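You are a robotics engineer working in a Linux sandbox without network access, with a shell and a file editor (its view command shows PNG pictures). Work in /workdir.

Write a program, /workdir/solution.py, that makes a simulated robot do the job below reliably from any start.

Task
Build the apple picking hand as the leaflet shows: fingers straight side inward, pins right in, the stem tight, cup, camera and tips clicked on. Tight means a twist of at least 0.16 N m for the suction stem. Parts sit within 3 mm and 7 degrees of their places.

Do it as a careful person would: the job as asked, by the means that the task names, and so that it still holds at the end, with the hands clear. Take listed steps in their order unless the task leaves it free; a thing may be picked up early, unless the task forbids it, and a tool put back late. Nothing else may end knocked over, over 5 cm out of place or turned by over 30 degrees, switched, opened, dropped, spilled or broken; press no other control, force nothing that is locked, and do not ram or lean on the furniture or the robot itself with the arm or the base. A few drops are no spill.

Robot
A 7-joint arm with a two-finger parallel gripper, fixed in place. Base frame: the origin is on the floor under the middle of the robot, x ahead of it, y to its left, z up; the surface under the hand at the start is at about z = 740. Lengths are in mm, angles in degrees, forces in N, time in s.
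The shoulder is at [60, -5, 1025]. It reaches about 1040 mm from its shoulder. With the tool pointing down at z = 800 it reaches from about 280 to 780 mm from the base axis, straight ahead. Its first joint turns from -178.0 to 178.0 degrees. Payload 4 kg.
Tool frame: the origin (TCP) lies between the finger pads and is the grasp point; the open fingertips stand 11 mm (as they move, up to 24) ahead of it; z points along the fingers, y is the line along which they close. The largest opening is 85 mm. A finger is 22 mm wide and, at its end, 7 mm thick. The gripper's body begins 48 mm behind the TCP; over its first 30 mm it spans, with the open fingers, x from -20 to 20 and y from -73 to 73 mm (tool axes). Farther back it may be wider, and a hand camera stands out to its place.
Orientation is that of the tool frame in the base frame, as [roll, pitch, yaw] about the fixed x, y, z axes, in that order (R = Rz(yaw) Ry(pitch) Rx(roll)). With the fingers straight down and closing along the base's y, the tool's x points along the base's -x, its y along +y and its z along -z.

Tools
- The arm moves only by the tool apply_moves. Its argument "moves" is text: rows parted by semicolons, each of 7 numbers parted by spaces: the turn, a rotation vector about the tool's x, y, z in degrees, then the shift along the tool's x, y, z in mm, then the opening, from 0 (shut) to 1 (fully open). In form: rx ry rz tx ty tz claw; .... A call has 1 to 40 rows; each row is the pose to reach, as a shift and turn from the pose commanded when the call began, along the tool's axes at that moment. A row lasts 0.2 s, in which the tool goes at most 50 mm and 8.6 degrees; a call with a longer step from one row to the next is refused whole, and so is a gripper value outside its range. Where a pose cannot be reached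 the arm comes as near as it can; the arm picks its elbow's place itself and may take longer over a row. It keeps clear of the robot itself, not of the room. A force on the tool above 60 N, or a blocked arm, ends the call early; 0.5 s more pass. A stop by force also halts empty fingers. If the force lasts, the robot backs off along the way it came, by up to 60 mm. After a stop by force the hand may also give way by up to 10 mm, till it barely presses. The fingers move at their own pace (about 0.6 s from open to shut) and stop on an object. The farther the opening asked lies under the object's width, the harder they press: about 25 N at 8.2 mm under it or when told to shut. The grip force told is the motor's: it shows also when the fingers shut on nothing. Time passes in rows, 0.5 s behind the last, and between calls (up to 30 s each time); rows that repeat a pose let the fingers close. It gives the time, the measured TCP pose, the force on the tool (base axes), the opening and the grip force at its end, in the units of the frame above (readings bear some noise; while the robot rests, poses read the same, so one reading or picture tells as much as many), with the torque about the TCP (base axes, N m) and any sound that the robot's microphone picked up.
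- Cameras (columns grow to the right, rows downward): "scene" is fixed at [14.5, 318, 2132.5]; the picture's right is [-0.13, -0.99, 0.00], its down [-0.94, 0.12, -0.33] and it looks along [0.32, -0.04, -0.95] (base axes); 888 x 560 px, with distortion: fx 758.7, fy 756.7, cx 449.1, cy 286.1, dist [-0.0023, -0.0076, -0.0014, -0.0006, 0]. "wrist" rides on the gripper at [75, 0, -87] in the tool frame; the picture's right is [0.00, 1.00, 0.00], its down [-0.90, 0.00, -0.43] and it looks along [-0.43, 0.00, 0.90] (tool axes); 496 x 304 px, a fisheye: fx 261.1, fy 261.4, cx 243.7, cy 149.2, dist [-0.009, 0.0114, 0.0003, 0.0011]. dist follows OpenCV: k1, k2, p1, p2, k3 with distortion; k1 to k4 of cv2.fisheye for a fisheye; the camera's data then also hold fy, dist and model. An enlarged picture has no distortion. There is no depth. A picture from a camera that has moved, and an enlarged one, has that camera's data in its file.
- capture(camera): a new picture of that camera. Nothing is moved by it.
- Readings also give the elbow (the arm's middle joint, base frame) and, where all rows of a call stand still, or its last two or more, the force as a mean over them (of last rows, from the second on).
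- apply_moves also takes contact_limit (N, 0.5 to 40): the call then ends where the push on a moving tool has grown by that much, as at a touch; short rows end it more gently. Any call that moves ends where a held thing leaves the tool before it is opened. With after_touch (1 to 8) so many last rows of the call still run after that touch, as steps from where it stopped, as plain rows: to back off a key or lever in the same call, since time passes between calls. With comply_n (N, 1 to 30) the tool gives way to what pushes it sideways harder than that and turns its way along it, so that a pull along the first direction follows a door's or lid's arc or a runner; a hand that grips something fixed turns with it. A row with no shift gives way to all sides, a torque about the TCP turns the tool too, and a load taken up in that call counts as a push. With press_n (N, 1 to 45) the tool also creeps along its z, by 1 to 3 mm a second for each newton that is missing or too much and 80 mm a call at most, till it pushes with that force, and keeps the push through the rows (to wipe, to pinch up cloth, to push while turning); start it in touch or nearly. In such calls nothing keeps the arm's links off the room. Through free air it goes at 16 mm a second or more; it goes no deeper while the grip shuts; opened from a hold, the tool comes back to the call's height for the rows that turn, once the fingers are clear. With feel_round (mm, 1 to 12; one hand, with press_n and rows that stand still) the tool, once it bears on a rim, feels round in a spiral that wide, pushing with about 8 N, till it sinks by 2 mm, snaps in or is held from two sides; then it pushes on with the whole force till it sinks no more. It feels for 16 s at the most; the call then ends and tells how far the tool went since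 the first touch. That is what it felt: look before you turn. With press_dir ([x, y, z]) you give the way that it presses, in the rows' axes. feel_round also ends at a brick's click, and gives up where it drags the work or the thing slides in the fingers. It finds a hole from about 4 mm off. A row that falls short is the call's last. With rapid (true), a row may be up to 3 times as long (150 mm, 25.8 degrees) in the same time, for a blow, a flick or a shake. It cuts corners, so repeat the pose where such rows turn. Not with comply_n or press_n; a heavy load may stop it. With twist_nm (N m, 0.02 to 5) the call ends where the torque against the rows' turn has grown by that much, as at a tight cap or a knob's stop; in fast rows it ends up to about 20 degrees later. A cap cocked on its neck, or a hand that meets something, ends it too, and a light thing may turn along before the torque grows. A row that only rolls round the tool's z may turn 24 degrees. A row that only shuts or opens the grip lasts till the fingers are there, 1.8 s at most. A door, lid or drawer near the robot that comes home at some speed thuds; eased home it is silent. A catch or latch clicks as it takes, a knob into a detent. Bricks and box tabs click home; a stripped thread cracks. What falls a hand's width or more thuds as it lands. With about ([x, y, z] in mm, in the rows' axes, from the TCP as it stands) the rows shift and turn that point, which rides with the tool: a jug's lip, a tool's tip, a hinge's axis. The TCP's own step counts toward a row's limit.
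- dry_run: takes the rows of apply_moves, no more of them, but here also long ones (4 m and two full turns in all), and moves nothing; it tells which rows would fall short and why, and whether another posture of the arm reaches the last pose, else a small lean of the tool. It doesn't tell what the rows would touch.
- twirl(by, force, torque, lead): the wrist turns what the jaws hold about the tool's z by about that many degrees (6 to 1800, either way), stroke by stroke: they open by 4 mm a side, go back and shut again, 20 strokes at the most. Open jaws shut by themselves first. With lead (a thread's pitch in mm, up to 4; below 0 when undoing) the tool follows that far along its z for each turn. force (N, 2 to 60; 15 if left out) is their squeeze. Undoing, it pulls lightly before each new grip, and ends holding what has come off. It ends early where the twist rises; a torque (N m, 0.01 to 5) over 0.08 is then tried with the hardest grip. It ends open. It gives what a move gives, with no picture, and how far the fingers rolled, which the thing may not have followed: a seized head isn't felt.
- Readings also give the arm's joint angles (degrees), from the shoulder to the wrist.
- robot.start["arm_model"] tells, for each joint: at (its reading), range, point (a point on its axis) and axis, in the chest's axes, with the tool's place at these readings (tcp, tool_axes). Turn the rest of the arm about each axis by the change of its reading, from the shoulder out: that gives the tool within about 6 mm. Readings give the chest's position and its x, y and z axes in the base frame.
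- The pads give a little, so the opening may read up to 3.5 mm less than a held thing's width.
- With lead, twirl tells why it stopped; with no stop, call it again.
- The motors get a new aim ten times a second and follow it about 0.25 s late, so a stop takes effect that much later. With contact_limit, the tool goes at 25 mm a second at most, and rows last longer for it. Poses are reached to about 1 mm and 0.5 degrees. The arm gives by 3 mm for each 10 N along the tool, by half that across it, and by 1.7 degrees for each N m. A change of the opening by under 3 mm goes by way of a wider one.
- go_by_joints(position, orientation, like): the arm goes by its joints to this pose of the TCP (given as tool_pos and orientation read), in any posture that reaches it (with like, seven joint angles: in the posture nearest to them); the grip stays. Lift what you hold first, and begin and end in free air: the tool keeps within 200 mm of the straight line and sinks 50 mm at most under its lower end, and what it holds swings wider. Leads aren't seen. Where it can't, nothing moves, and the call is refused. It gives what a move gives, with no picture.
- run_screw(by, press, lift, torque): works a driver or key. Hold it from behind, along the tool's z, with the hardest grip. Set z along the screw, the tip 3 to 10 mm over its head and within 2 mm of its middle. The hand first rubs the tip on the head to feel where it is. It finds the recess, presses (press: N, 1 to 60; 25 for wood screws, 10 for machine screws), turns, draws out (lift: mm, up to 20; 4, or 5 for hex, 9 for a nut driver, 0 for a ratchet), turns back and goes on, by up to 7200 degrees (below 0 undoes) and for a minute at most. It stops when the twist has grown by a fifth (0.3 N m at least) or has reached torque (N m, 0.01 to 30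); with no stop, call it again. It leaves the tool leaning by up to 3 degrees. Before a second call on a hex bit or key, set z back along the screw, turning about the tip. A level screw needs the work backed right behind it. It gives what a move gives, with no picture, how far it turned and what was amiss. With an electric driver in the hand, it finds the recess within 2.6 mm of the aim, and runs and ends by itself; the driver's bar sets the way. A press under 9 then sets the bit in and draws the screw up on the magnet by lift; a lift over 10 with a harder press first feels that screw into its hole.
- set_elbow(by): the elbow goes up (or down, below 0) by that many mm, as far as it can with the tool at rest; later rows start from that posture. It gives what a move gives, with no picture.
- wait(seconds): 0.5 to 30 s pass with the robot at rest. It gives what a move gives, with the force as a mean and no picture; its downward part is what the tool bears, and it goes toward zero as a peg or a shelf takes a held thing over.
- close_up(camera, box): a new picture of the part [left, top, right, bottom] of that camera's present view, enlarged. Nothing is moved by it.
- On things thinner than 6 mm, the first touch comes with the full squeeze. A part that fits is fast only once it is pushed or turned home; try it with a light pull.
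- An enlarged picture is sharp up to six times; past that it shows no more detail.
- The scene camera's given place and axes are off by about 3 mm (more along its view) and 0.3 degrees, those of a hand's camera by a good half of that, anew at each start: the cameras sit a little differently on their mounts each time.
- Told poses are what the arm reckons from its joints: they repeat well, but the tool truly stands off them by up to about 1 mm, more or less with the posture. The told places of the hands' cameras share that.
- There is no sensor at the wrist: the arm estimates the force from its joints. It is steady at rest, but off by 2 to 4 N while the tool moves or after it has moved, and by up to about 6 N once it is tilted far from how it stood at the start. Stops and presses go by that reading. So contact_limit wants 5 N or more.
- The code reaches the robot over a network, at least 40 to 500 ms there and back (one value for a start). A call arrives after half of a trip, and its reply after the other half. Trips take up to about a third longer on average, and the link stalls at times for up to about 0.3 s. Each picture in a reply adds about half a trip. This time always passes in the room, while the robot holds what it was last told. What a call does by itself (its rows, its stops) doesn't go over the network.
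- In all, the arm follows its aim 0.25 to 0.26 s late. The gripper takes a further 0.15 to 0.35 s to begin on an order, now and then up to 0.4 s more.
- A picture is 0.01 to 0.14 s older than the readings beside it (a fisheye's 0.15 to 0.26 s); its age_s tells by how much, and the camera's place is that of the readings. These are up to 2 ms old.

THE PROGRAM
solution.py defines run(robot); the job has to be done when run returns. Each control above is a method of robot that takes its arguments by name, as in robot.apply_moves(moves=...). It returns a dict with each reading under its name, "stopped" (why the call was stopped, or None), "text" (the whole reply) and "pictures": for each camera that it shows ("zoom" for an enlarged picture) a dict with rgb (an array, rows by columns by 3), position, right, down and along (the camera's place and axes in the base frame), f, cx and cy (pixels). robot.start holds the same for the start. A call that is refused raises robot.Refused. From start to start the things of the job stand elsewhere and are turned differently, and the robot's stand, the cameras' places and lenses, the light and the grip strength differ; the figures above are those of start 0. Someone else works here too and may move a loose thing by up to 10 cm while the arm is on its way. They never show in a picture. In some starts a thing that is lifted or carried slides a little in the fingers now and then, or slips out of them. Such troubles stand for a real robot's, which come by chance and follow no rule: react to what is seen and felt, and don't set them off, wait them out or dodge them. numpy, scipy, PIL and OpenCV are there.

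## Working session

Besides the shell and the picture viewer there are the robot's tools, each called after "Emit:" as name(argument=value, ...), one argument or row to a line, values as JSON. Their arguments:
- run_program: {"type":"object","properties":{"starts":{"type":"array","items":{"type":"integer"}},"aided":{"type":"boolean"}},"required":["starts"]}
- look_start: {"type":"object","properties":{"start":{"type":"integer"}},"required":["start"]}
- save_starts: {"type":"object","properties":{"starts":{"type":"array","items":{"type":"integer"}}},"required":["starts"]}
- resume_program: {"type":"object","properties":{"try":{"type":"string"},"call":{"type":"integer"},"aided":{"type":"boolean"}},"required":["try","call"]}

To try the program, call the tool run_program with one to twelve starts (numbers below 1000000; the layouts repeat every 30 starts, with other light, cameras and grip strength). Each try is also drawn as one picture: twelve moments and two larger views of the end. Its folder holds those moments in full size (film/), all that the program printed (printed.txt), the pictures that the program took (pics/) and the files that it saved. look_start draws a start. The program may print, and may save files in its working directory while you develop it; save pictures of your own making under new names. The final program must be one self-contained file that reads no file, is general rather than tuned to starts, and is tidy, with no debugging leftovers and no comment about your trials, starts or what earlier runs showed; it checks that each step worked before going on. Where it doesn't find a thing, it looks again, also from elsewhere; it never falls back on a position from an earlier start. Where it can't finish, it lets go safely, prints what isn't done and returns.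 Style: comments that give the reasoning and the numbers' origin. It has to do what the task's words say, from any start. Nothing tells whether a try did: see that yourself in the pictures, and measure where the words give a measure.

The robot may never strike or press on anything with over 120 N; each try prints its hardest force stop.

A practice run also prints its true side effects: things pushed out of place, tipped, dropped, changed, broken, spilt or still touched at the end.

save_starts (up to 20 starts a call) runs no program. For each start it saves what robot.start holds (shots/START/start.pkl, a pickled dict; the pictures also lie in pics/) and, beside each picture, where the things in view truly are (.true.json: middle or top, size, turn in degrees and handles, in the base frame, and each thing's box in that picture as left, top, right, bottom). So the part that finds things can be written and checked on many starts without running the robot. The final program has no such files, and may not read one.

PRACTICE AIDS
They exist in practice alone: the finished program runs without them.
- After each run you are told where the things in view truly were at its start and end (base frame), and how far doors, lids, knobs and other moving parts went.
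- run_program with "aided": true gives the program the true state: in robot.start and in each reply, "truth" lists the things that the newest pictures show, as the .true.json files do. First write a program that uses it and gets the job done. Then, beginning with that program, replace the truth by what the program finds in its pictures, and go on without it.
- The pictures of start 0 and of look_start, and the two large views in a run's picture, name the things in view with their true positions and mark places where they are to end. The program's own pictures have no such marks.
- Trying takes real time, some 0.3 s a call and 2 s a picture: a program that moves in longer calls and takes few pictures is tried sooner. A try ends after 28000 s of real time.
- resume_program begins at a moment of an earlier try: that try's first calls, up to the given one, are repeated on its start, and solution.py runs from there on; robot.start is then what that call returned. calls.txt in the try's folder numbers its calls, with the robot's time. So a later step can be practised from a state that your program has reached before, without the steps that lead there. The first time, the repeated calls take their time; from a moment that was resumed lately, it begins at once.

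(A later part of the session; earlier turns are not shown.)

```bash
cd /workdir/dev; ls; ls src; wc -l src/*; cat build.sh; cat lg.sh; ls ../runs | tail -30
```

```text
base.py
build.sh
cal0.pkl
col.py
crop.py
dimfit.py
e1.py
e2.py
e3.py
e4.py
e5.py
e6.py
e7.py
e8.py
ed.py
f1.py
f2.py
f3.py
geom_old.py
lg.sh
lib.py
mont.py
rect.py
replay.py
show.py
src
src_016
src_018
src_023
stats.py
t.py
t10.py
t11.py
t12.py
t13.py
t14.py
t15.py
t16.py
t17.py
t18.py
t19.py
t20.py
t5.py
t6.py
t7.py
t8.py
t9.py
tail.py
tc.py
tf.py
tg.py
th.py
tn.py
tp.py
ts.py
tt.py
worst.py
x_drop.py
x_pin.py
x_pin2.py
10_geom.py
20_models.py
30_vision.py
40_world.py
50_arm.py
60_plan.py
70_task.py
   229 src/10_geom.py
   170 src/20_models.py
   314 src/30_vision.py
   334 src/40_world.py
   249 src/50_arm.py
   280 src/60_plan.py
   574 src/70_task.py
  2150 total
#!/bin/bash
cd /workdir/dev
if [ "$1" = final ]; then cat src/*.py > ../solution.py; else cat src/*.py tail.py $1 > ../solution.py; fi
python3 -c "import ast;ast.parse(open('../solution.py').read())" && wc -l ../solution.py
#!/bin/bash
# lg.sh RUN FROM TO : log lines between calls ; lg.sh RUN : summary
d=$(ls -d /workdir/runs/*$1 | tail -1)
if [ -z "$2" ]; then awk -v P="${P:-TUMBLED|FAULT|DRAW|INSERT|SAY|RAKE}" '/^  /{n=$1} $0 ~ "^(" P ")" {if ($0==last) c++; else {if (c) print "   x" c+1; c=0; print n, $0}; last=$0}' $d/log.txt | tr -s ' ' | sed "s/Trying again, since //; s/array//g; s/[',()]//g" | cut -c1-130
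else awk -v a=$2 -v b=$3 '/^  /{n=$1} n>=a&&n<=b' $d/log.txt | tr -s ' ' | sed "s/'//g; s/apply {moves: /mv{/; s/contact_limit/cl/; s/stopped in row \([0-9]*\): the force on the tool changed.*/CONTACT \1/; s/close_up {camera: \([a-z]*\), box: \[\([0-9]*\).*/pic \1 \2/; s/,//g; s/ q \[[^]]*\]//" | cut -c1-${W:-190}; fi
023_start180
023_start185
023_start45
023_start47
023_start74
023_start79
024_start120
024_start121
024_start122
024_start127
024_start45
024_start46
024_start48
024_start49
024_start75
024_start76
024_start77
024_start78
025_start120
025_start121
025_start122
025_start127
025_start45
025_start46
025_start48
025_start49
025_start75
025_start76
025_start77
025_start78
```

```bash
cd /workdir/dev; cat src/10_geom.py src/20_models.py src/30_vision.py
```

```text
"""Builds the apple picking hand in the leaflet's order: filter, stem, cup, camera, fingers, pins, tips.

The scene camera finds the kit, and the hand camera measures it by fitting the parts' shapes to
its pictures. Each part then goes through three steps: it is taken with a grasp that also suits
its seat; it is lined up by sight and pressed in by feel; and it is measured on its seat, and
pushed home or screwed tight. A part that has been moved or has fallen is looked for anew.
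"""
import collections
import contextlib
import functools
import itertools

import cv2
import numpy as np
from scipy.spatial import ConvexHull
from scipy.spatial.transform import Rotation

# --------------------------------------------------------------------------------------
# Geometry. Poses are 4 x 4 matrices; lengths are in mm and angles in degrees.
# --------------------------------------------------------------------------------------
X, Y, Z = np.eye(3)


def unit(v):
    return v / (np.linalg.norm(v, axis=-1, keepdims=True) + 1e-18)


def dot(a, b):
    return (a * b).sum(axis=-1)


def wrap(angle):
    return (angle + 180.0) % 360.0 - 180.0


def heading(v):
    return np.degrees(np.arctan2(v[1], v[0]))


def angle_between(a, b):
    return np.degrees(np.arccos(np.clip(unit(a) @ unit(b), -1, 1)))


def shift(v):
    pose = np.eye(4)
    pose[:3, 3] = v
    return pose


def turn(rotvec):
    pose = np.eye(4)
    pose[:3, :3] = cv2.Rodrigues(np.radians(np.asarray(rotvec, float)))[0]
    return pose


def turn_of(pose):
    return Rotation.from_matrix(pose[:3, :3]).as_rotvec(degrees=True)


def turn_about(point, rotvec):
    return shift(point) @ turn(rotvec) @ shift(-np.asarray(point))


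def turn_onto(a, b):
    """The shortest turn that takes direction a to direction b."""
    return unit(np.cross(a, b) + 1e-9 * Y) * angle_between(a, b)


def frame(y, z, origin):
    pose = shift(origin)
    pose[:3, :3] = np.c_[np.cross(y, z), y, z]
    return pose


def inverse(pose):
    back = np.eye(4)
    back[:3, :3] = pose[:3, :3].T
    back[:3, 3] = -pose[:3, :3].T @ pose[:3, 3]
    return back


def place(pose, points):
    return np.asarray(points, float) @ pose[:3, :3].T + pose[:3, 3]


def apart(a, b):
    """The distance and the angle between two poses."""
    return np.linalg.norm(a[:3, 3] - b[:3, 3]), np.linalg.norm(turn_of(inverse(a) @ b))


def blend(a, b, t):
    """The pose a share t of the way from a to b."""
    pose = a @ turn(t * turn_of(inverse(a) @ b))
    pose[:3, 3] = (1 - t) * a[:3, 3] + t * b[:3, 3]
    return pose


def between(a, b, step, step_angle=7.0):
    """Poses along the straight way from a (left out) to b."""
    length, angle = apart(a, b)
    count = int(max(length / step, angle / step_angle)) + 1
    return [blend(a, b, (k + 1) / count) for k in range(count)]


def grid(reach, step, u=X, v=Y):
    """Offsets that cover a square in the plane of u and v."""
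    ticks = np.arange(-int(reach / step), int(reach / step) + 1) * step
    return (ticks[:, None, None] * u + ticks[None, :, None] * v).reshape(-1, 3)


def box(x, y, z):
    """Corners of a box; each side is a (low, high) pair or a half width."""
    spans = [(-s, s) if np.isscalar(s) else s for s in (x, y, z)]
    return np.array(list(itertools.product(*spans)), float)


def ring(radius, z, sides=36):
    a = np.arange(sides) * 2 * np.pi / sides
    return np.c_[radius * np.cos(a), radius * np.sin(a), np.full(sides, z)]


def outermost(points, way):
    """The middle of those points that lie farthest along a direction, give or take 1 mm."""
    return points[points @ way > (points @ way).max() - 1].mean(axis=0)


def lathe(*profile, sides=36):
    """Corners of a convex turned solid, from (radius, z) pairs."""
    return np.vstack([ring(radius, z, sides) for radius, z in profile])


class Shape:
    """A body made of convex solids: it tells its outline, what it hides and how near it is.

    solids bear the body's colour. Those in trim are of another stuff and their edges count
    less. Those in plain only hide and obstruct. marks are closed lines on flat faces
    (points, face normal), such as the rim of a hole.
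    """

    def __init__(self, solids, trim=(), plain=(), marks=(), spacing=1.2):
        self.solids = [np.asarray(s, float) for s in (*solids, *trim, *plain)]
        self.painted_corners = np.vstack(solids)
        self.corners = np.vstack(self.solids)
        self.middle = (self.corners.min(0) + self.corners.max(0)) / 2
        self.radius = np.linalg.norm(self.corners - self.middle, axis=1).max()
        planes, edges = [], []
        for k, solid in enumerate(self.solids):
            hull = ConvexHull(solid)
            planes.append(np.unique(np.round(hull.equations, 4), axis=0))
            normals = hull.equations[:, :3]
            for (a, corner), b in np.ndenumerate(hull.neighbors):
                if a < b and normals[a] @ normals[b] < 0.99999:
                    edges.append((*solid[np.delete(hull.simplices[a], corner)], normals[a], normals[b], k))
        for points, normal in marks:
            edges += [(a, b, normal, normal, 0) for a, b in zip(points, np.roll(points, 1, axis=0))]
        self.planes = np.vstack(planes)
        self.first_plane = np.cumsum([0] + [len(p) for p in planes[:-1]])

        start, end, one, other, owner = map(np.array, zip(*edges))
        counts = np.maximum(1, np.round(np.linalg.norm(end - start, axis=1) / spacing)).astype(int)
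        edge = np.repeat(np.arange(len(edges)), counts)
        share = np.concatenate([(np.arange(n) + 0.5) / n for n in counts])[:, None]
        self.points = start[edge] + share * (end - start)[edge]
        self.tangents = unit(end - start)[edge]
        self.faces = np.stack([one, other], axis=1)[edge]
        self.sharp = ((one * other).sum(axis=1) < 0.5)[edge] | (one == other).all(axis=1)[edge]
        self.painted, self.drawn = owner[edge] < len(solids), owner[edge] < len(solids) + len(trim)
        # Two convex solids can only meet along an edge of one of them, so a thinned set of edge
        # points serves to test for collisions.
        points = np.vstack([self.corners, self.points])
        self.probes = points[np.unique(np.round(points / 3.5), axis=0, return_index=True)[1]]

    def distance(self, points, within):
        """The least distance of the points from the body, up to within; below 0 inside it."""
        low, high = self.corners.min(0) - within, self.corners.max(0) + within
        points = points[((points > low) & (points < high)).all(axis=1)]
        heights = points @ self.planes[:, :3].T + self.planes[:, 3]
        return np.maximum.reduceat(heights, self.first_plane, axis=1).min(initial=within)

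    def hides(self, points, eye, grow=-0.08):
        """Whether the sight line from each point to the eye runs through one of the solids."""
        hidden = np.linalg.norm(np.cross(self.middle - eye, unit(points - eye)), axis=1) < self.radius + 3
        points = points[hidden]
        heights = points @ self.planes[:, :3].T + self.planes[:, 3] - grow
        rates = (eye - points) @ self.planes[:, :3].T
        rates[np.abs(rates) < 1e-9] = 1e-9
        crossing = -heights / rates
        enter = np.maximum.reduceat(np.where(rates < 0, crossing, 0), self.first_plane, axis=1)
        leave = np.minimum.reduceat(np.where(rates > 0, crossing, 1), self.first_plane, axis=1)
        hidden[hidden] = (np.maximum(enter, 0) < np.minimum(leave, 1)).any(axis=1)
        return hidden

    def outline(self, eye, most):
        """Indices of the edge points seen from eye, and for those on a rim the way out of the body."""
        sight = unit(eye - self.points)
        facing = np.einsum('nkj,nj->nk', self.faces, sight)
        rim = (facing > 0).sum(axis=1) == 1
        pick = np.flatnonzero(self.drawn & (rim | (self.sharp & (facing > 0.1).all(axis=1))))
        pick = pick[::len(pick) // most + 1]
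        pick = pick[~self.hides(self.points[pick], eye)]
        outward = unit(np.cross(self.tangents[pick], sight[pick]))
        side = np.sign(np.einsum('nkj,nj->n', self.faces[pick], outward)) * rim[pick]
        return pick, outward * side[:, None]


class Body:
    """A shape at a pose."""

    def __init__(self, shape, pose):
        self.shape, self.pose = shape, pose

    @property
    def middle(self):
        return place(self.pose, self.shape.middle)

    @property
    def heights(self):
        return place(self.pose, self.shape.corners)[:, 2]

    def hides(self, points, eye, grow):
        back = inverse(self.pose)
        return self.shape.hides(place(back, points), place(back, eye), grow)

    def touches(self, other, margin):
        if np.linalg.norm(self.middle - other.middle) > self.shape.radius + other.shape.radius + margin:
            return False
        across = inverse(other.pose) @ self.pose
        return (other.shape.distance(place(across, self.shape.probes), margin) < margin
                or self.shape.distance(place(inverse(across), other.shape.probes), margin) < margin)


# --------------------------------------------------------------------------------------
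# The kit and the hand. Sizes were measured in enlarged pictures taken from several sides.
# A part's own frame has its origin at the end that goes in first and z pointing back out.
# --------------------------------------------------------------------------------------
TABLE_Z = 740.0                         # as told; the palm's measured height then corrects it
DISC_HEIGHT = 52.0                      # the palm's disc top, its origin, over the table
FINGER_BEARINGS = (60, 180, 300)        # of the finger sockets, counted from the camera's socket
SLOT_OFFSETS = (-50, 0, 50)             # of the three slots along either rack
ROUND = range(0, 360, 15)               # turns about z that leave a round part the same
LINK = 57.15                            # the gripper's finger link, on whose arc the pads move


class Kind:
    """What is known of a sort of thing.

    downs: the directions, in its own frame, that can point at the table; the handiest first.
    twins: turns about its z that leave it the same.
    grips: (turn of the grip's frame, width between the pads, lowest z for the pads); the pads
        close along that frame's y. Under that z they would foul the seat.
    hauls: more such grips, which only serve to fetch it out from where it has fallen.
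    seats: its places in the palm's frame. depth: how far it goes in or on from the first touch.
    slots: for a rack, the poses of the parts that it holds, which are of the kind content.
    """

    def __init__(self, name, colour, shape, downs=(-Z,), twins=(0,), grips=(), hauls=(), seats=(),
                 depth=0.0, content=None, slots=()):
        self.name, self.colour, self.shape, self.grips, self.hauls = name, colour, shape, grips, hauls
        self.seats, self.depth, self.content, self.slots = seats, depth, content, slots
        self.round = twins is ROUND
        self.hue = 'cream' if colour == 'pale' else colour      # what sets it off from the palm
        self.twins = np.array([turn(Z * angle) for angle in twins])
        tilts = [turn(turn_onto(np.array(down, float), -Z)) for down in downs]
        self.rests = [shift(-Z * place(tilt, shape.corners)[:, 2].min()) @ tilt for tilt in tilts]


@functools.lru_cache(maxsize=None)
def stocked(rack, numbers):
    """The shape of a rack with parts in the slots of these numbers, and those parts' coloured corners."""
    slots, part = [rack.slots[number] for number in numbers], rack.content.shape
    return (Shape(rack.shape.solids + [place(slot, solid) for slot in slots for solid in part.solids], spacing=2),
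            np.vstack([place(slot, part.painted_corners) for slot in slots]))


def bevelled_box(x, y, low, high, bevel):
    inner = (low + bevel, high - bevel)
    return np.vstack([box(x, y - bevel, inner), box(x - bevel, y, inner),
                      box(x - bevel, y - bevel, (low, high))])


def hole(centre, normal, radius):
    return place(shift(centre) @ turn(turn_onto(Z, normal)), ring(radius, 0, 24)), normal


def end_to_end(length, angles=(0,)):
    """Grips with a pad on either end of a part, reaching 4 mm past its axis."""
    return [(shift(Z * length / 2) @ turn(Z * angle) @ turn(X * side), length, -4)
            for angle in angles for side in (90, -90)]


def palm_shape():
    sockets = [turn(Z * bearing) for bearing in FINGER_BEARINGS]
    disc, neck = lathe((60, -10), (60, 0), sides=72), lathe((10.5, 0), (10.5, 33))
    pin_holes = [hole(place(socket, (radius, 0, 10)), side * socket[:3, 0], 3)
                 for socket in sockets for radius, side in ((34.6, -1), (57.4, 1))]
    return Shape([disc, neck] + [place(socket, box((34.6, 57.4), 13.4, (0, 25))) for socket in sockets],
                 trim=[box((36.6, 53.4), 10.4, (0, 12)), box(54.5, 54.5, (-DISC_HEIGHT, -45))],
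                 plain=[lathe((22, -45), (22, -10), sides=12)],
                 marks=[hole(33 * Z, Z, 7.6)] + pin_holes, spacing=2)


def leaflet_shape():
    """A board 420 mm wide that leans back on a prop; the origin is under its lower edge."""
    board = [(152 * t + depth, side, 264 * t + 1)
             for t in np.linspace(0, 1, 9) for side in (-210, -70, 70, 210) for depth in (0, 3)]
    prop = [(x, side, z) for x, z in ((10, 0), (192, 0), (156, 255)) for side in (-200, 200)]
    return Shape([board], plain=[prop], spacing=5)


FILTER = Kind('air filter', 'pale', Shape([lathe((5, 0), (6, 1), (6, 25), (5, 26))]),
              downs=(-Z, X), twins=ROUND, grips=[(np.eye(4), 12, 17)], hauls=end_to_end(26),
              seats=[shift(19 * Z)], depth=14)
STEM = Kind('suction stem', 'green',
            Shape([lathe((16, 0), (16, 19.5), (13.9, 24.4)), lathe((4.45, 24.4), (4.45, 35), (3.5, 36))],
                  marks=[hole(0 * Z, -Z, 11.5)]),
            downs=(-Z, X), twins=ROUND, grips=[(np.eye(4), 31, 5), (shift(20 * Z) @ turn(180 * Y), 31, 3)],
            hauls=end_to_end(36), seats=[shift(25 * Z)], depth=20)
CUP = Kind('suction cup', 'orange',
           Shape([lathe((12, 0), (12, 11)), lathe((12, 11), (17, 17), (13, 21)),
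                  lathe((13, 21), (17, 25), (13, 29)), lathe((13, 29), (20, 38))]),
           downs=(-Z, (1, 0, -0.14), Z), twins=ROUND,
           grips=[(np.eye(4), 39, 24), (shift(38 * Z) @ turn(180 * Y), 35, 8)],
           hauls=end_to_end(38), seats=[shift(50 * Z)], depth=11)
CAMERA = Kind('camera', 'dark',
              Shape([bevelled_box(13.7, 8, 10, 30, 1.6)], trim=[lathe((6, 30), (6, 35)), box(6, 4, (0, 10))]),
              downs=(-Z, Y, X, Z), twins=(0, 180),
              grips=[(turn(90 * Z), 28, 15), (np.eye(4), 16, 15), (shift(35 * Z) @ turn(180 * Y), 16, 10)],
              hauls=end_to_end(35, (0, 90)), seats=[shift((45, 0, 2)) @ turn(90 * Z)], depth=10)
# A finger's straight side faces its -x, so these seats have it inward. Its second grip is across
# the straight and the sloped side, which meet at 10.7 degrees.
< truncated lines 331-440 >
    """The patches of a mask as convex polygons, the largest first; gaps under bridge pixels don't part them."""
    mask = cv2.morphologyEx(mask.astype(np.uint8), cv2.MORPH_OPEN, np.ones((3, 3), np.uint8))
    _, labels = cv2.connectedComponents(cv2.dilate(mask, np.ones((bridge, bridge), np.uint8)))
    groups = collections.defaultdict(list)
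    for contour in cv2.findContours(mask, cv2.RETR_EXTERNAL, cv2.CHAIN_APPROX_SIMPLE)[0]:
        groups[labels[contour[0, 0, 1], contour[0, 0, 0]]].append(contour)
    hulls = [cv2.convexHull(np.vstack(group))[:, 0].astype(np.float32) for group in groups.values()]
    return sorted((hull for hull in hulls if cv2.contourArea(hull) > 8), key=cv2.contourArea, reverse=True)


def centroid(polygon):
    moments = cv2.moments(polygon)
    return np.float32([moments['m10'], moments['m01']]) / np.float32(moments['m00'] + 1e-9)


class View:
    """An enlarged picture, which has no distortion, and the pose of its camera."""

    def __init__(self, picture, pose, screens):
        self.rgb, self.pose = np.asarray(picture['rgb'], np.uint8), pose
        self.screens = screens          # the robot's own bodies, which hide things
        self.focal, self.centre = picture['f'], np.array([picture['cx'], picture['cy']])
        self.size = np.array(self.rgb.shape[1::-1])
        self.smooth = cv2.GaussianBlur(self.rgb.astype(np.float32), (0, 0), 0.9)
        self.masks = colour_masks(self.rgb)
        # The edges' directions as doubled angles, so that light-to-dark and dark-to-light agree,
        # while grain averages out to nothing. Strong edges count no more than plain ones.
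        gx, gy = (cv2.Sobel(self.smooth, -1, *order, scale=0.125) for order in ((1, 0), (0, 1)))
        doubled = np.dstack([(gx * gx - gy * gy).sum(axis=2), 2 * (gx * gy).sum(axis=2)])
        strength = (gx * gx + gy * gy).sum(axis=2, keepdims=True) + (1.5 * EDGE_FLOOR) ** 2
        self.grain = cv2.GaussianBlur(doubled / strength, (0, 0), 1.2)

    @property
    def eye(self):
        return self.pose[:3, 3]

    def project(self, points):
        local = (points - self.eye) @ self.pose[:3, :3]
        return self.centre + self.focal * local[..., :2] / np.maximum(local[..., 2:], 1.0)

    def cast(self, pixel, height):
        """The point at that height which shows at this pixel."""
        ray = self.pose[:3, :3] @ np.append((pixel - self.centre) / self.focal, 1)
        return self.eye + ray * (height - self.eye[2]) / min(ray[2], -0.05)

    def scale(self, point):
        """Pixels per mm at this point."""
        return self.focal / np.linalg.norm(point - self.eye)

    def frames(self, pixels):
        return ((pixels > 3) & (pixels < self.size - 4)).all(axis=-1)

    def read(self, image, pixels):
        column, row = np.moveaxis(np.clip(pixels + 0.5, 0, self.size - 1).astype(int), -1, 0)
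        return image[row, column]

    def hull(self, points):
        """The convex polygon of pixels that these points span, or None if they are behind the camera."""
        points = points[(points - self.eye) @ self.pose[:3, 2] > 15]
        return cv2.convexHull(self.project(points).astype(np.float32))[:, 0] if len(points) else None

    def cover(self, bodies, grow=3):
        """The pixels that these bodies take up when grown by so many mm."""
        canvas = np.zeros(self.rgb.shape[:2], np.uint8)
        for points in (place(body.pose, solid) for body in bodies for solid in body.shape.solids):
            hull = self.hull(points)
            if hull is not None:
                hull = np.round(hull).astype(np.int32)
                cv2.fillConvexPoly(canvas, hull, 1)
                cv2.polylines(canvas, [hull], True, 1, 1 + int(2 * grow * self.scale(points.mean(axis=0))))
        return canvas > 0

    def lay_on(self, blob, corners, pose):
        """Shift a pose over the table till these corners of it show centred on the blob.

        Gives the share by which the two then overlap, and the new pose.
        """
        centre = place(pose, corners).mean(axis=0)
        target = self.cast(centroid(blob), centre[2])
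        pose = shift(target - centre) @ pose
        hull = self.hull(place(pose, corners))
        if hull is not None:
            pose = shift(target - self.cast(centroid(hull), centre[2])) @ pose
        return self.overlap(blob, place(pose, corners)), pose

    def overlap(self, blob, points):
        hull = self.hull(points)
        if hull is None or len(hull) < 3:
            return 0.0
        shared = cv2.intersectConvexConvex(hull, blob)[0]
        return shared / (cv2.contourArea(blob) + cv2.contourArea(hull) - shared)

    def edges(self, body, others, most=900):
        return Edges(self, body, others, most)

    def sweep(self, shape, poses, offsets, others, colour=None):
        """Of all these poses with all these offsets, the one whose edges the picture shows best."""
        best, best_score = poses[0], -np.inf
        for pose in poses:
            edges = self.edges(Body(shape, pose), others, most=200)
            pixels = self.project(edges.points + offsets[:, None])
            nx, ny = edges.normals.T
            doubled = np.c_[nx * nx - ny * ny, 2 * nx * ny]
            votes = (self.read(self.grain, pixels) * doubled).sum(axis=2)
            if colour:
                votes += 0.5 * edges.bounds(self.masks[colour], pixels)
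            scores = (votes * self.frames(pixels)).sum(axis=1) / (len(edges.points) + 10)
            if scores.max() > best_score:
                best, best_score = shift(offsets[scores.argmax()]) @ pose, scores.max()
        return best

    def fit(self, body, others, play, axes=None, start=None, swell=0.01, also=()):
        """The pose that lays the body's edges on the picture's.

        play is how far it may be from its present pose: three shifts and three turns in the
        frame axes (if left out, the base's axes through its middle). The search begins at start.
        swell is by how many pixels blur may grow or shrink the outline, which in a small thing
        would else pass for a change of distance. also are more views that it has to agree with.
        """
        axes = shift(body.middle) if axes is None else axes
        pose = body.pose if start is None else start
        # Neighbouring edge points err alike, so the play is made to weigh as much as four.
        stiffness = 4 / np.square([*play, swell])
        for reach in (max(5, round(1.6 * self.scale(body.middle))), 4, 3, 2, 2):
            seen = [view.edges(Body(body.shape, pose), others) for view in (self, *also)]
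            rows = [(*edges.gaps(reach), edges.slopes(axes), edges.painted)
                    for edges in seen if len(edges.points) >= 12]
            if not rows:
                break
            gaps, found, slopes, painted = map(np.concatenate, zip(*rows))
            moved = inverse(axes) @ pose @ inverse(body.pose) @ axes
            so_far, step = np.r_[moved[:3, 3], turn_of(moved), 0], np.zeros(7)
            for _ in range(10):
                misses = (gaps - slopes @ step) / max(reach / 4, 0.5)
                weighted = slopes.T * found * np.where(painted, 1, 0.3) / (1 + misses ** 2)
                step = np.linalg.solve(weighted @ slopes + np.diag(stiffness),
                                       weighted @ gaps - stiffness * so_far)
            pose = axes @ shift(step[:3]) @ turn(step[3:6]) @ inverse(axes) @ pose
        return pose

    def match(self, body, others, colour=None, way=None):
        """From 0 to 1, how well the picture bears the body out: by its edges and its colour.

        With way, a direction, just those parts of its outline count that tell where along it it is.
        """
        edges = self.edges(body, others)
        if len(edges.points) < 12:
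            return 0.0
        gaps, found = edges.gaps(3)
        weights = np.ones(len(gaps))
        if way is not None:
            across = dot(edges.normals, unit(self.project(edges.points + way) - edges.pixels))
            weights = edges.border * across ** 2 + 1e-3
        support = np.average(found & (np.abs(gaps) < max(1.2, 0.4 * self.scale(body.middle))), weights=weights)
        if colour is None or edges.border.sum() < 8:
            return support
        coloured = np.average(edges.bounds(self.masks[colour], edges.pixels), weights=weights * edges.border)
        return np.sqrt(support * coloured)


class Edges:
    """The points on a body's edges that a view should show, past the robot and the other bodies."""

    def __init__(self, view, body, others, most):
        shape, self.view, self.body = body.shape, view, body
        pick, outward = shape.outline(place(inverse(body.pose), view.eye), most)
        points = place(body.pose, shape.points[pick])
        seen = view.frames(view.project(points))
        for other in (*view.screens, *others):
            if seen.any():
                seen[seen] = ~other.hides(points[seen], view.eye, grow=-0.3)
        self.share_seen = (seen & shape.painted[pick]).sum() / max(shape.painted[pick].sum(), 1)
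        pick, self.points = pick[seen], points[seen]
        self.outward, self.painted = outward[seen] @ body.pose[:3, :3].T, shape.painted[pick]
        self.pixels = view.project(self.points)
        ahead = view.project(place(body.pose, shape.points[pick] + 0.1 * shape.tangents[pick]))
        self.along = unit(ahead - self.pixels)
        self.normals = self.along[:, ::-1] * (1, -1)

    def step_out(self):
        """A step that gets clear of an edge's blur, and of the shading at a round rim."""
        return self.outward * max(2.5 / self.view.scale(self.body.middle), 1.5)

    def border(self):
        """Which points lie on the border of the body's coloured patch."""
        outside = ~self.body.hides(self.beyond(self.points + self.step_out), self.view.eye, grow=0)
        return self.painted & self.outward.any(axis=1) & outside

    def beyond(self, points):
        return points + unit(points - self.view.eye) * 2 * self.body.shape.radius

    def bounds(self, mask, pixels):
        """Whether each border point, if it showed at pixels, has the mask inside it and not outside."""
        step = self.view.project(self.points + self.step_out) - self.pixels
        return self.border & self.view.read(mask, pixels - step) & ~self.view.read(mask, pixels + step)

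    def slopes(self, axes):
        """How many pixels each point goes along its normal as the body shifts, turns about axes or swells."""
        arms = self.points - axes[:3, 3]
        motions = [*axes[:3, :3].T, *(np.radians(np.cross(axis, arms)) for axis in axes[:3, :3].T),
                   self.outward / self.view.scale(self.body.middle)]
        return np.stack([dot(self.view.project(self.points + 0.01 * motion) - self.pixels, self.normals) / 0.01
                         for motion in motions], axis=1)

    def gaps(self, reach):
        """How many pixels along its normal each point is from an edge, and whether there is one."""
        ticks = np.arange(-reach - 1, reach + 1.01, 0.5)
        line = self.pixels[:, None] + ticks[:, None] * self.normals[:, None]
        profile = sum(cv2.remap(self.view.smooth, (line + aside * self.along[:, None]).astype(np.float32),
                                None, cv2.INTER_CUBIC, borderMode=cv2.BORDER_REPLICATE)
                      for aside in (-1.5, 0, 1.5)) / 3
        slope = np.linalg.norm(profile[:, 2:] - profile[:, :-2], axis=2)
        before, here, after, ticks = slope[:, :-2], slope[:, 1:-1], slope[:, 2:], ticks[2:-2]
        peaks = (here > before) & (here >= after) & (here > EDGE_FLOOR)
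        merit = peaks * np.minimum(here, 25) * np.exp(-0.5 * (ticks / reach) ** 2)
        at = np.arange(len(merit)), merit.argmax(axis=1)
        bend = np.minimum(before[at] - 2 * here[at] + after[at], -1e-3)
        return ticks[at[1]] + np.clip(0.25 * (before[at] - after[at]) / bend, -0.5, 0.5), peaks[at]


def triangulate(patches, heights):
    """Points where the sight lines through blobs meet, the surest first, each with its (view, blob) pairs.

    patches gives the blobs of each view; heights are those at which a thing can be.
    """
    meetings = []
    for first, seed in ((view, blob) for view in patches for blob in patches[view]):
        points = np.array([first.cast(centroid(seed), height) for height in heights])
        misses = {view: np.linalg.norm(view.project(points)[:, None] - [centroid(blob) for blob in found], axis=2)
                  / view.scale(points[0]) for view, found in patches.items() if found}
        # A half-hidden finger's blob is 25 mm off its middle; anything farther is another thing.
        total = sum(np.minimum(miss.min(axis=1), 25) for miss in misses.values())
        at = total.argmin()
        pairs = [(view, patches[view][miss[at].argmin()]) for view, miss in misses.items() if miss[at].min() < 25]
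        if len(pairs) > 1 and all(np.linalg.norm(points[at] - point) > 8 for _, point, _ in meetings):
            meetings.append((total[at], points[at], pairs))
    return [meeting[1:] for meeting in sorted(meetings, key=lambda meeting: meeting[0])]


def poses_by_outline(kind, point, pairs):
    """Poses near point, turned any way at all, in which a part fills the blobs of several views best.

    Each tangent of a blob spans a plane with the eye, which the body has to touch from inside.
    """
    normals, eyes = [], []
    for (view, blob), way in itertools.product(pairs, ring(1, 0, sides=24)[:, :2]):
        normals.append(view.pose[:3, :3] @ unit(np.append(way, -((blob - view.centre) @ way).max() / view.focal)))
        eyes.append(view.eye)
    normals, corners = np.array(normals), kind.shape.painted_corners
    centre = corners.mean(axis=0)

    def settle(pose):
        for tolerance in np.geomspace(20, 1.5, 14):
            middle, points = place(pose, centre), place(pose, corners)
            touching = points[(points @ normals.T).argmax(axis=0)]
            beyond = dot(touching - eyes, normals)
            # Where it is partly hidden, a body may well reach beyond its blob.
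            weights = 1 / (1 + (beyond / np.where(beyond > 0, tolerance, 2 * tolerance)) ** 2)
            slopes = np.c_[normals, np.radians(np.cross(touching - middle, normals))]
            step = np.linalg.solve(slopes.T * weights @ slopes + 0.02 * np.eye(6), -slopes.T * weights @ beyond)
            pose = shift(step[:3]) @ turn_about(middle, step[3:]) @ pose
        return weights.sum(), pose

    starts = Rotation.random(150, random_state=0).as_rotvec(degrees=True)
    poses = []
    for _, pose in sorted((settle(shift(point) @ turn(start) @ shift(-centre)) for start in starts),
                          key=lambda pair: -pair[0]):
        if all((angle_between(pose[:3, 2], other[:3, 2]) if kind.round else apart(pose, other)[1]) > 12
               for other in poses):
            poses.append(pose)
    return poses[:20]
```

```bash
cd /workdir/dev; sed -n 98,175p src/20_models.py; sed -n 1,45p src/30_vision.py
```

```text
              grips=[(turn(90 * Z), 28, 15), (np.eye(4), 16, 15), (shift(35 * Z) @ turn(180 * Y), 16, 10)],
              hauls=end_to_end(35, (0, 90)), seats=[shift((45, 0, 2)) @ turn(90 * Z)], depth=10)
# A finger's straight side faces its -x, so these seats have it inward. Its second grip is across
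# the straight and the sloped side, which meet at 10.7 degrees.
FINGER = Kind('finger', 'blue',
              Shape([np.vstack([box((-7, 20), 11, (26, 26)), box(7, 8, (95, 95))]), box(7, 9, (0, 26)),
                     lathe((4.5, 95), (4.5, 104.5), (3, 106))]),
              downs=(-X, (1, 0, 0.19), (0, 1, 0.043), (0, -1, 0.043)),
              grips=[(turn(angle * Z), 18.4, 68) for angle in (0, 180)]
              + [(shift(8.9 * X) @ turn(-5.35 * Y) @ turn(angle * Z), 19, 68) for angle in (90, 270)],
              hauls=[(shift(26 * Z) @ turn(180 * Y) @ turn(angle * Z), 14 if angle % 180 else 18, 3)
                     for angle in (0, 90, 180, 270)]
              + [(shift(40 * Z) @ turn(flip * Y) @ turn(angle * Z), 21.5, -10)
                 for flip in (0, 180) for angle in (0, 180)],
              seats=[turn(Z * bearing) @ shift(46 * X) for bearing in FINGER_BEARINGS], depth=25)
PIN = Kind('pin', 'red',
           Shape([lathe((6.5, 26), (6.5, 41), (5.1, 43))], trim=[lathe((0.7, 0), (2.5, 3), (2.5, 26))]),
           downs=(X, Z), twins=ROUND, grips=[(np.eye(4), 13, 30), (shift(43 * Z) @ turn(180 * Y), 13, 5)],
           hauls=end_to_end(43),
           seats=[turn(Z * bearing) @ shift((31.4, 0, 10)) @ turn(90 * Y) for bearing in FINGER_BEARINGS],
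           depth=26)
# A tip that falls may come to rest on any facet of its dome.
TIP = Kind('finger tip', 'yellow',
           Shape([lathe((9.5, 0), (9.5, 13.5), (8.95, 17.9), (6.5, 21.8), (3, 23.4))], marks=[hole(0 * Z, -Z, 4.8)]),
           downs=(-Z, X, (1, 0, 2.3), Z, (1, 0, 0.63)), twins=ROUND,
           grips=[(np.eye(4), 19, 3), (shift(18 * Z) @ turn(180 * Y), 19, 3)],
           hauls=end_to_end(23.4), seats=[seat @ shift(95 * Z) for seat in FINGER.seats], depth=11)
PARTS = (FILTER, STEM, CUP, CAMERA, FINGER, PIN, TIP)       # in the leaflet's order

PALM = Kind('palm', 'silver', palm_shape())
LEAFLET = Kind('leaflet', 'pale', leaflet_shape())
HOLDER = Kind('camera holder', None, Shape([box(25, 25, (0, 12)), box(10.4, 8.4, (12, 24))], spacing=2))
FINGER_RACK = Kind('finger rack', None,
                   Shape([box(80, 30, (0, 12))] + [box(10.8, 12.8, (12, 28)) + X * x for x in SLOT_OFFSETS],
                         spacing=2),
                   content=FINGER, depth=16,
                   slots=[shift((x, 0, 12)) @ turn(Z * angle) for angle in (0, 180) for x in SLOT_OFFSETS])
# The pins' heads hang down by 3 degrees in the play of their holes.
PIN_RACK = Kind('pin rack', None,
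                Shape([box(30, 75, (0, 12))] + [box((1, 23), 12, (12, 44.2)) + Y * y for y in SLOT_OFFSETS],
                      spacing=2),
                content=PIN, depth=26, slots=[shift((25, y, 35)) @ turn(-93 * Y) for y in SLOT_OFFSETS])


def fingertip(opening):
    """How far the fingertips stand ahead of the TCP."""
    return np.sqrt(LINK ** 2 - (opening / 2 - 5.5) ** 2) - 31.3


def link(a, b, radius, half_width):
    """A bar of the gripper between two joints, given by their (y, z) in the tool frame."""
    return np.array([(x, y + dy, z + dz) for y, z in (a, b) for dy, dz, _ in ring(radius, 0, 8)
                     for x in (-half_width, half_width)])


@functools.lru_cache(maxsize=200)
def jaws_shape(opening):
    inner, tip = opening / 2, fingertip(opening)
    corner = [(6 + 5 * np.cos(a), tip - 5 + 5 * np.sin(a)) for a in np.radians([0, 30, 60, 90])]
    pad = np.array([(side * x, y, z) for x, z in corner + [(11, tip - 37.5)]
                    for side in (-1, 1) for y in (inner, inner + 6.65)])
    knuckle, outer_joint = (inner + 7.5, tip - 46), (inner + 25.5, tip - 52)
    bones = [box(7.5, (inner + 6.5, inner + 13.5), (tip - 45, tip - 6)), link(knuckle, (13, -79), 7, 20),
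             link(knuckle, outer_joint, 7, 14), link(outer_joint, (58, -66 - opening / 4), 8, 14)]
    body = np.vstack([box(17, 20, (-50, -50)), box(20, 42, (-85, -85))])
    mirror = np.array([1, -1, 1])
    return Shape([pad, pad * mirror], plain=bones + [bone * mirror for bone in bones] + [body], spacing=1.5)


# What rides behind the jaws, drawn 4 mm too large: the wrist, its fittings and the camera.
WRIST = Shape([lathe((42, -85), (42, -140), sides=16), lathe((52, -140), (52, -365), sides=16),
               box((-58, -27), 20, (-127, -82)), box((60, 102), 16, (-123, -81)),
               box((30, 90), 16, (-142, -110)), box((28, 81), 49, (-172, -138))], spacing=6)


# --------------------------------------------------------------------------------------
# Seeing. Colour tells where to look for a thing; its pose comes from laying its shape's
# edges on the picture's edges, since the cameras give no depth.
# --------------------------------------------------------------------------------------
EDGE_FLOOR = 3.5        # grey levels per pixel: a weaker edge is lost in the pictures' grain
LIKELY = 0.35           # a match this good is kept clear of and worth a closer look
SURE = 0.6              # a match this good is the thing
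TABLE_COLOUR = np.float32([0.55, 0.426, 0.345])     # its red, green and blue in neutral light


def colour_masks(rgb):
    """Where each of the kit's colours shows. The brown table is the yardstick for light and cast."""
    smooth = cv2.GaussianBlur(rgb, (0, 0), 0.8).astype(np.float32) / 255
    hue, sat, val = cv2.split(cv2.cvtColor(smooth, cv2.COLOR_RGB2HSV))
    table = ((hue < 40) | (hue > 350)) & (sat > 0.15) & (sat < 0.6) & (val > 0.15)
    if table.mean() > 0.05:
        smooth *= TABLE_COLOUR / np.median(smooth[table], axis=0)
    hue, sat, val = cv2.split(cv2.cvtColor(smooth, cv2.COLOR_RGB2HSV))
    bluish, light = (hue > 170) & (hue < 330), val > 0.75 * TABLE_COLOUR[0]
    pale = (sat < 0.22) & light
    grey = (sat < 0.22) | (bluish & (sat < 0.35))       # bare metal mirrors the sky
    # The filter is about 8 % warmer than the palm around it; in the hand's shadow both are bluer.
    warmth = (smooth[..., 0] + 0.02) / (smooth[..., 2] + 0.02)
    around = cv2.blur(warmth * pale, (120, 120)) / (cv2.blur(np.float32(pale), (120, 120)) + 1e-6)
    cream = (sat < 0.25) & (val > 0.22) & (warmth > 1.045 * np.median(np.append(warmth[pale], 1)))
    return {'yellow': (hue > 38) & (hue < 68) & (sat > 0.53) & (val > 0.1),
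            'green': (hue > 118) & (hue < 175) & (sat > 0.4) & (val > 0.05),
            'blue': (hue > 200) & (hue < 240) & (sat > 0.5) & (val > 0.12),
            'red': ((hue > 335) | (hue < 8)) & (sat > 0.52) & (val > 0.12),
            'orange': (hue > 9) & (hue < 32) & (sat > 0.54) & (val > 0.2),
            'brown': ((hue < 50) | (hue > 330)) & (sat > 0.1),
            'grey': grey,
            'silver': grey & light,
            'pale': pale,
            'cream': cream | (pale & (warmth > 1.04 * around)),
            'dark': ~light & (bluish | (sat < 0.2) | (val < 0.165)) & (sat < 0.55)}


def blobs(mask, bridge=5):
    """The patches of a mask as convex polygons, the largest first; gaps under bridge pixels don't part them."""
    mask = cv2.morphologyEx(mask.astype(np.uint8), cv2.MORPH_OPEN, np.ones((3, 3), np.uint8))
    _, labels = cv2.connectedComponents(cv2.dilate(mask, np.ones((bridge, bridge), np.uint8)))
    groups = collections.defaultdict(list)
```

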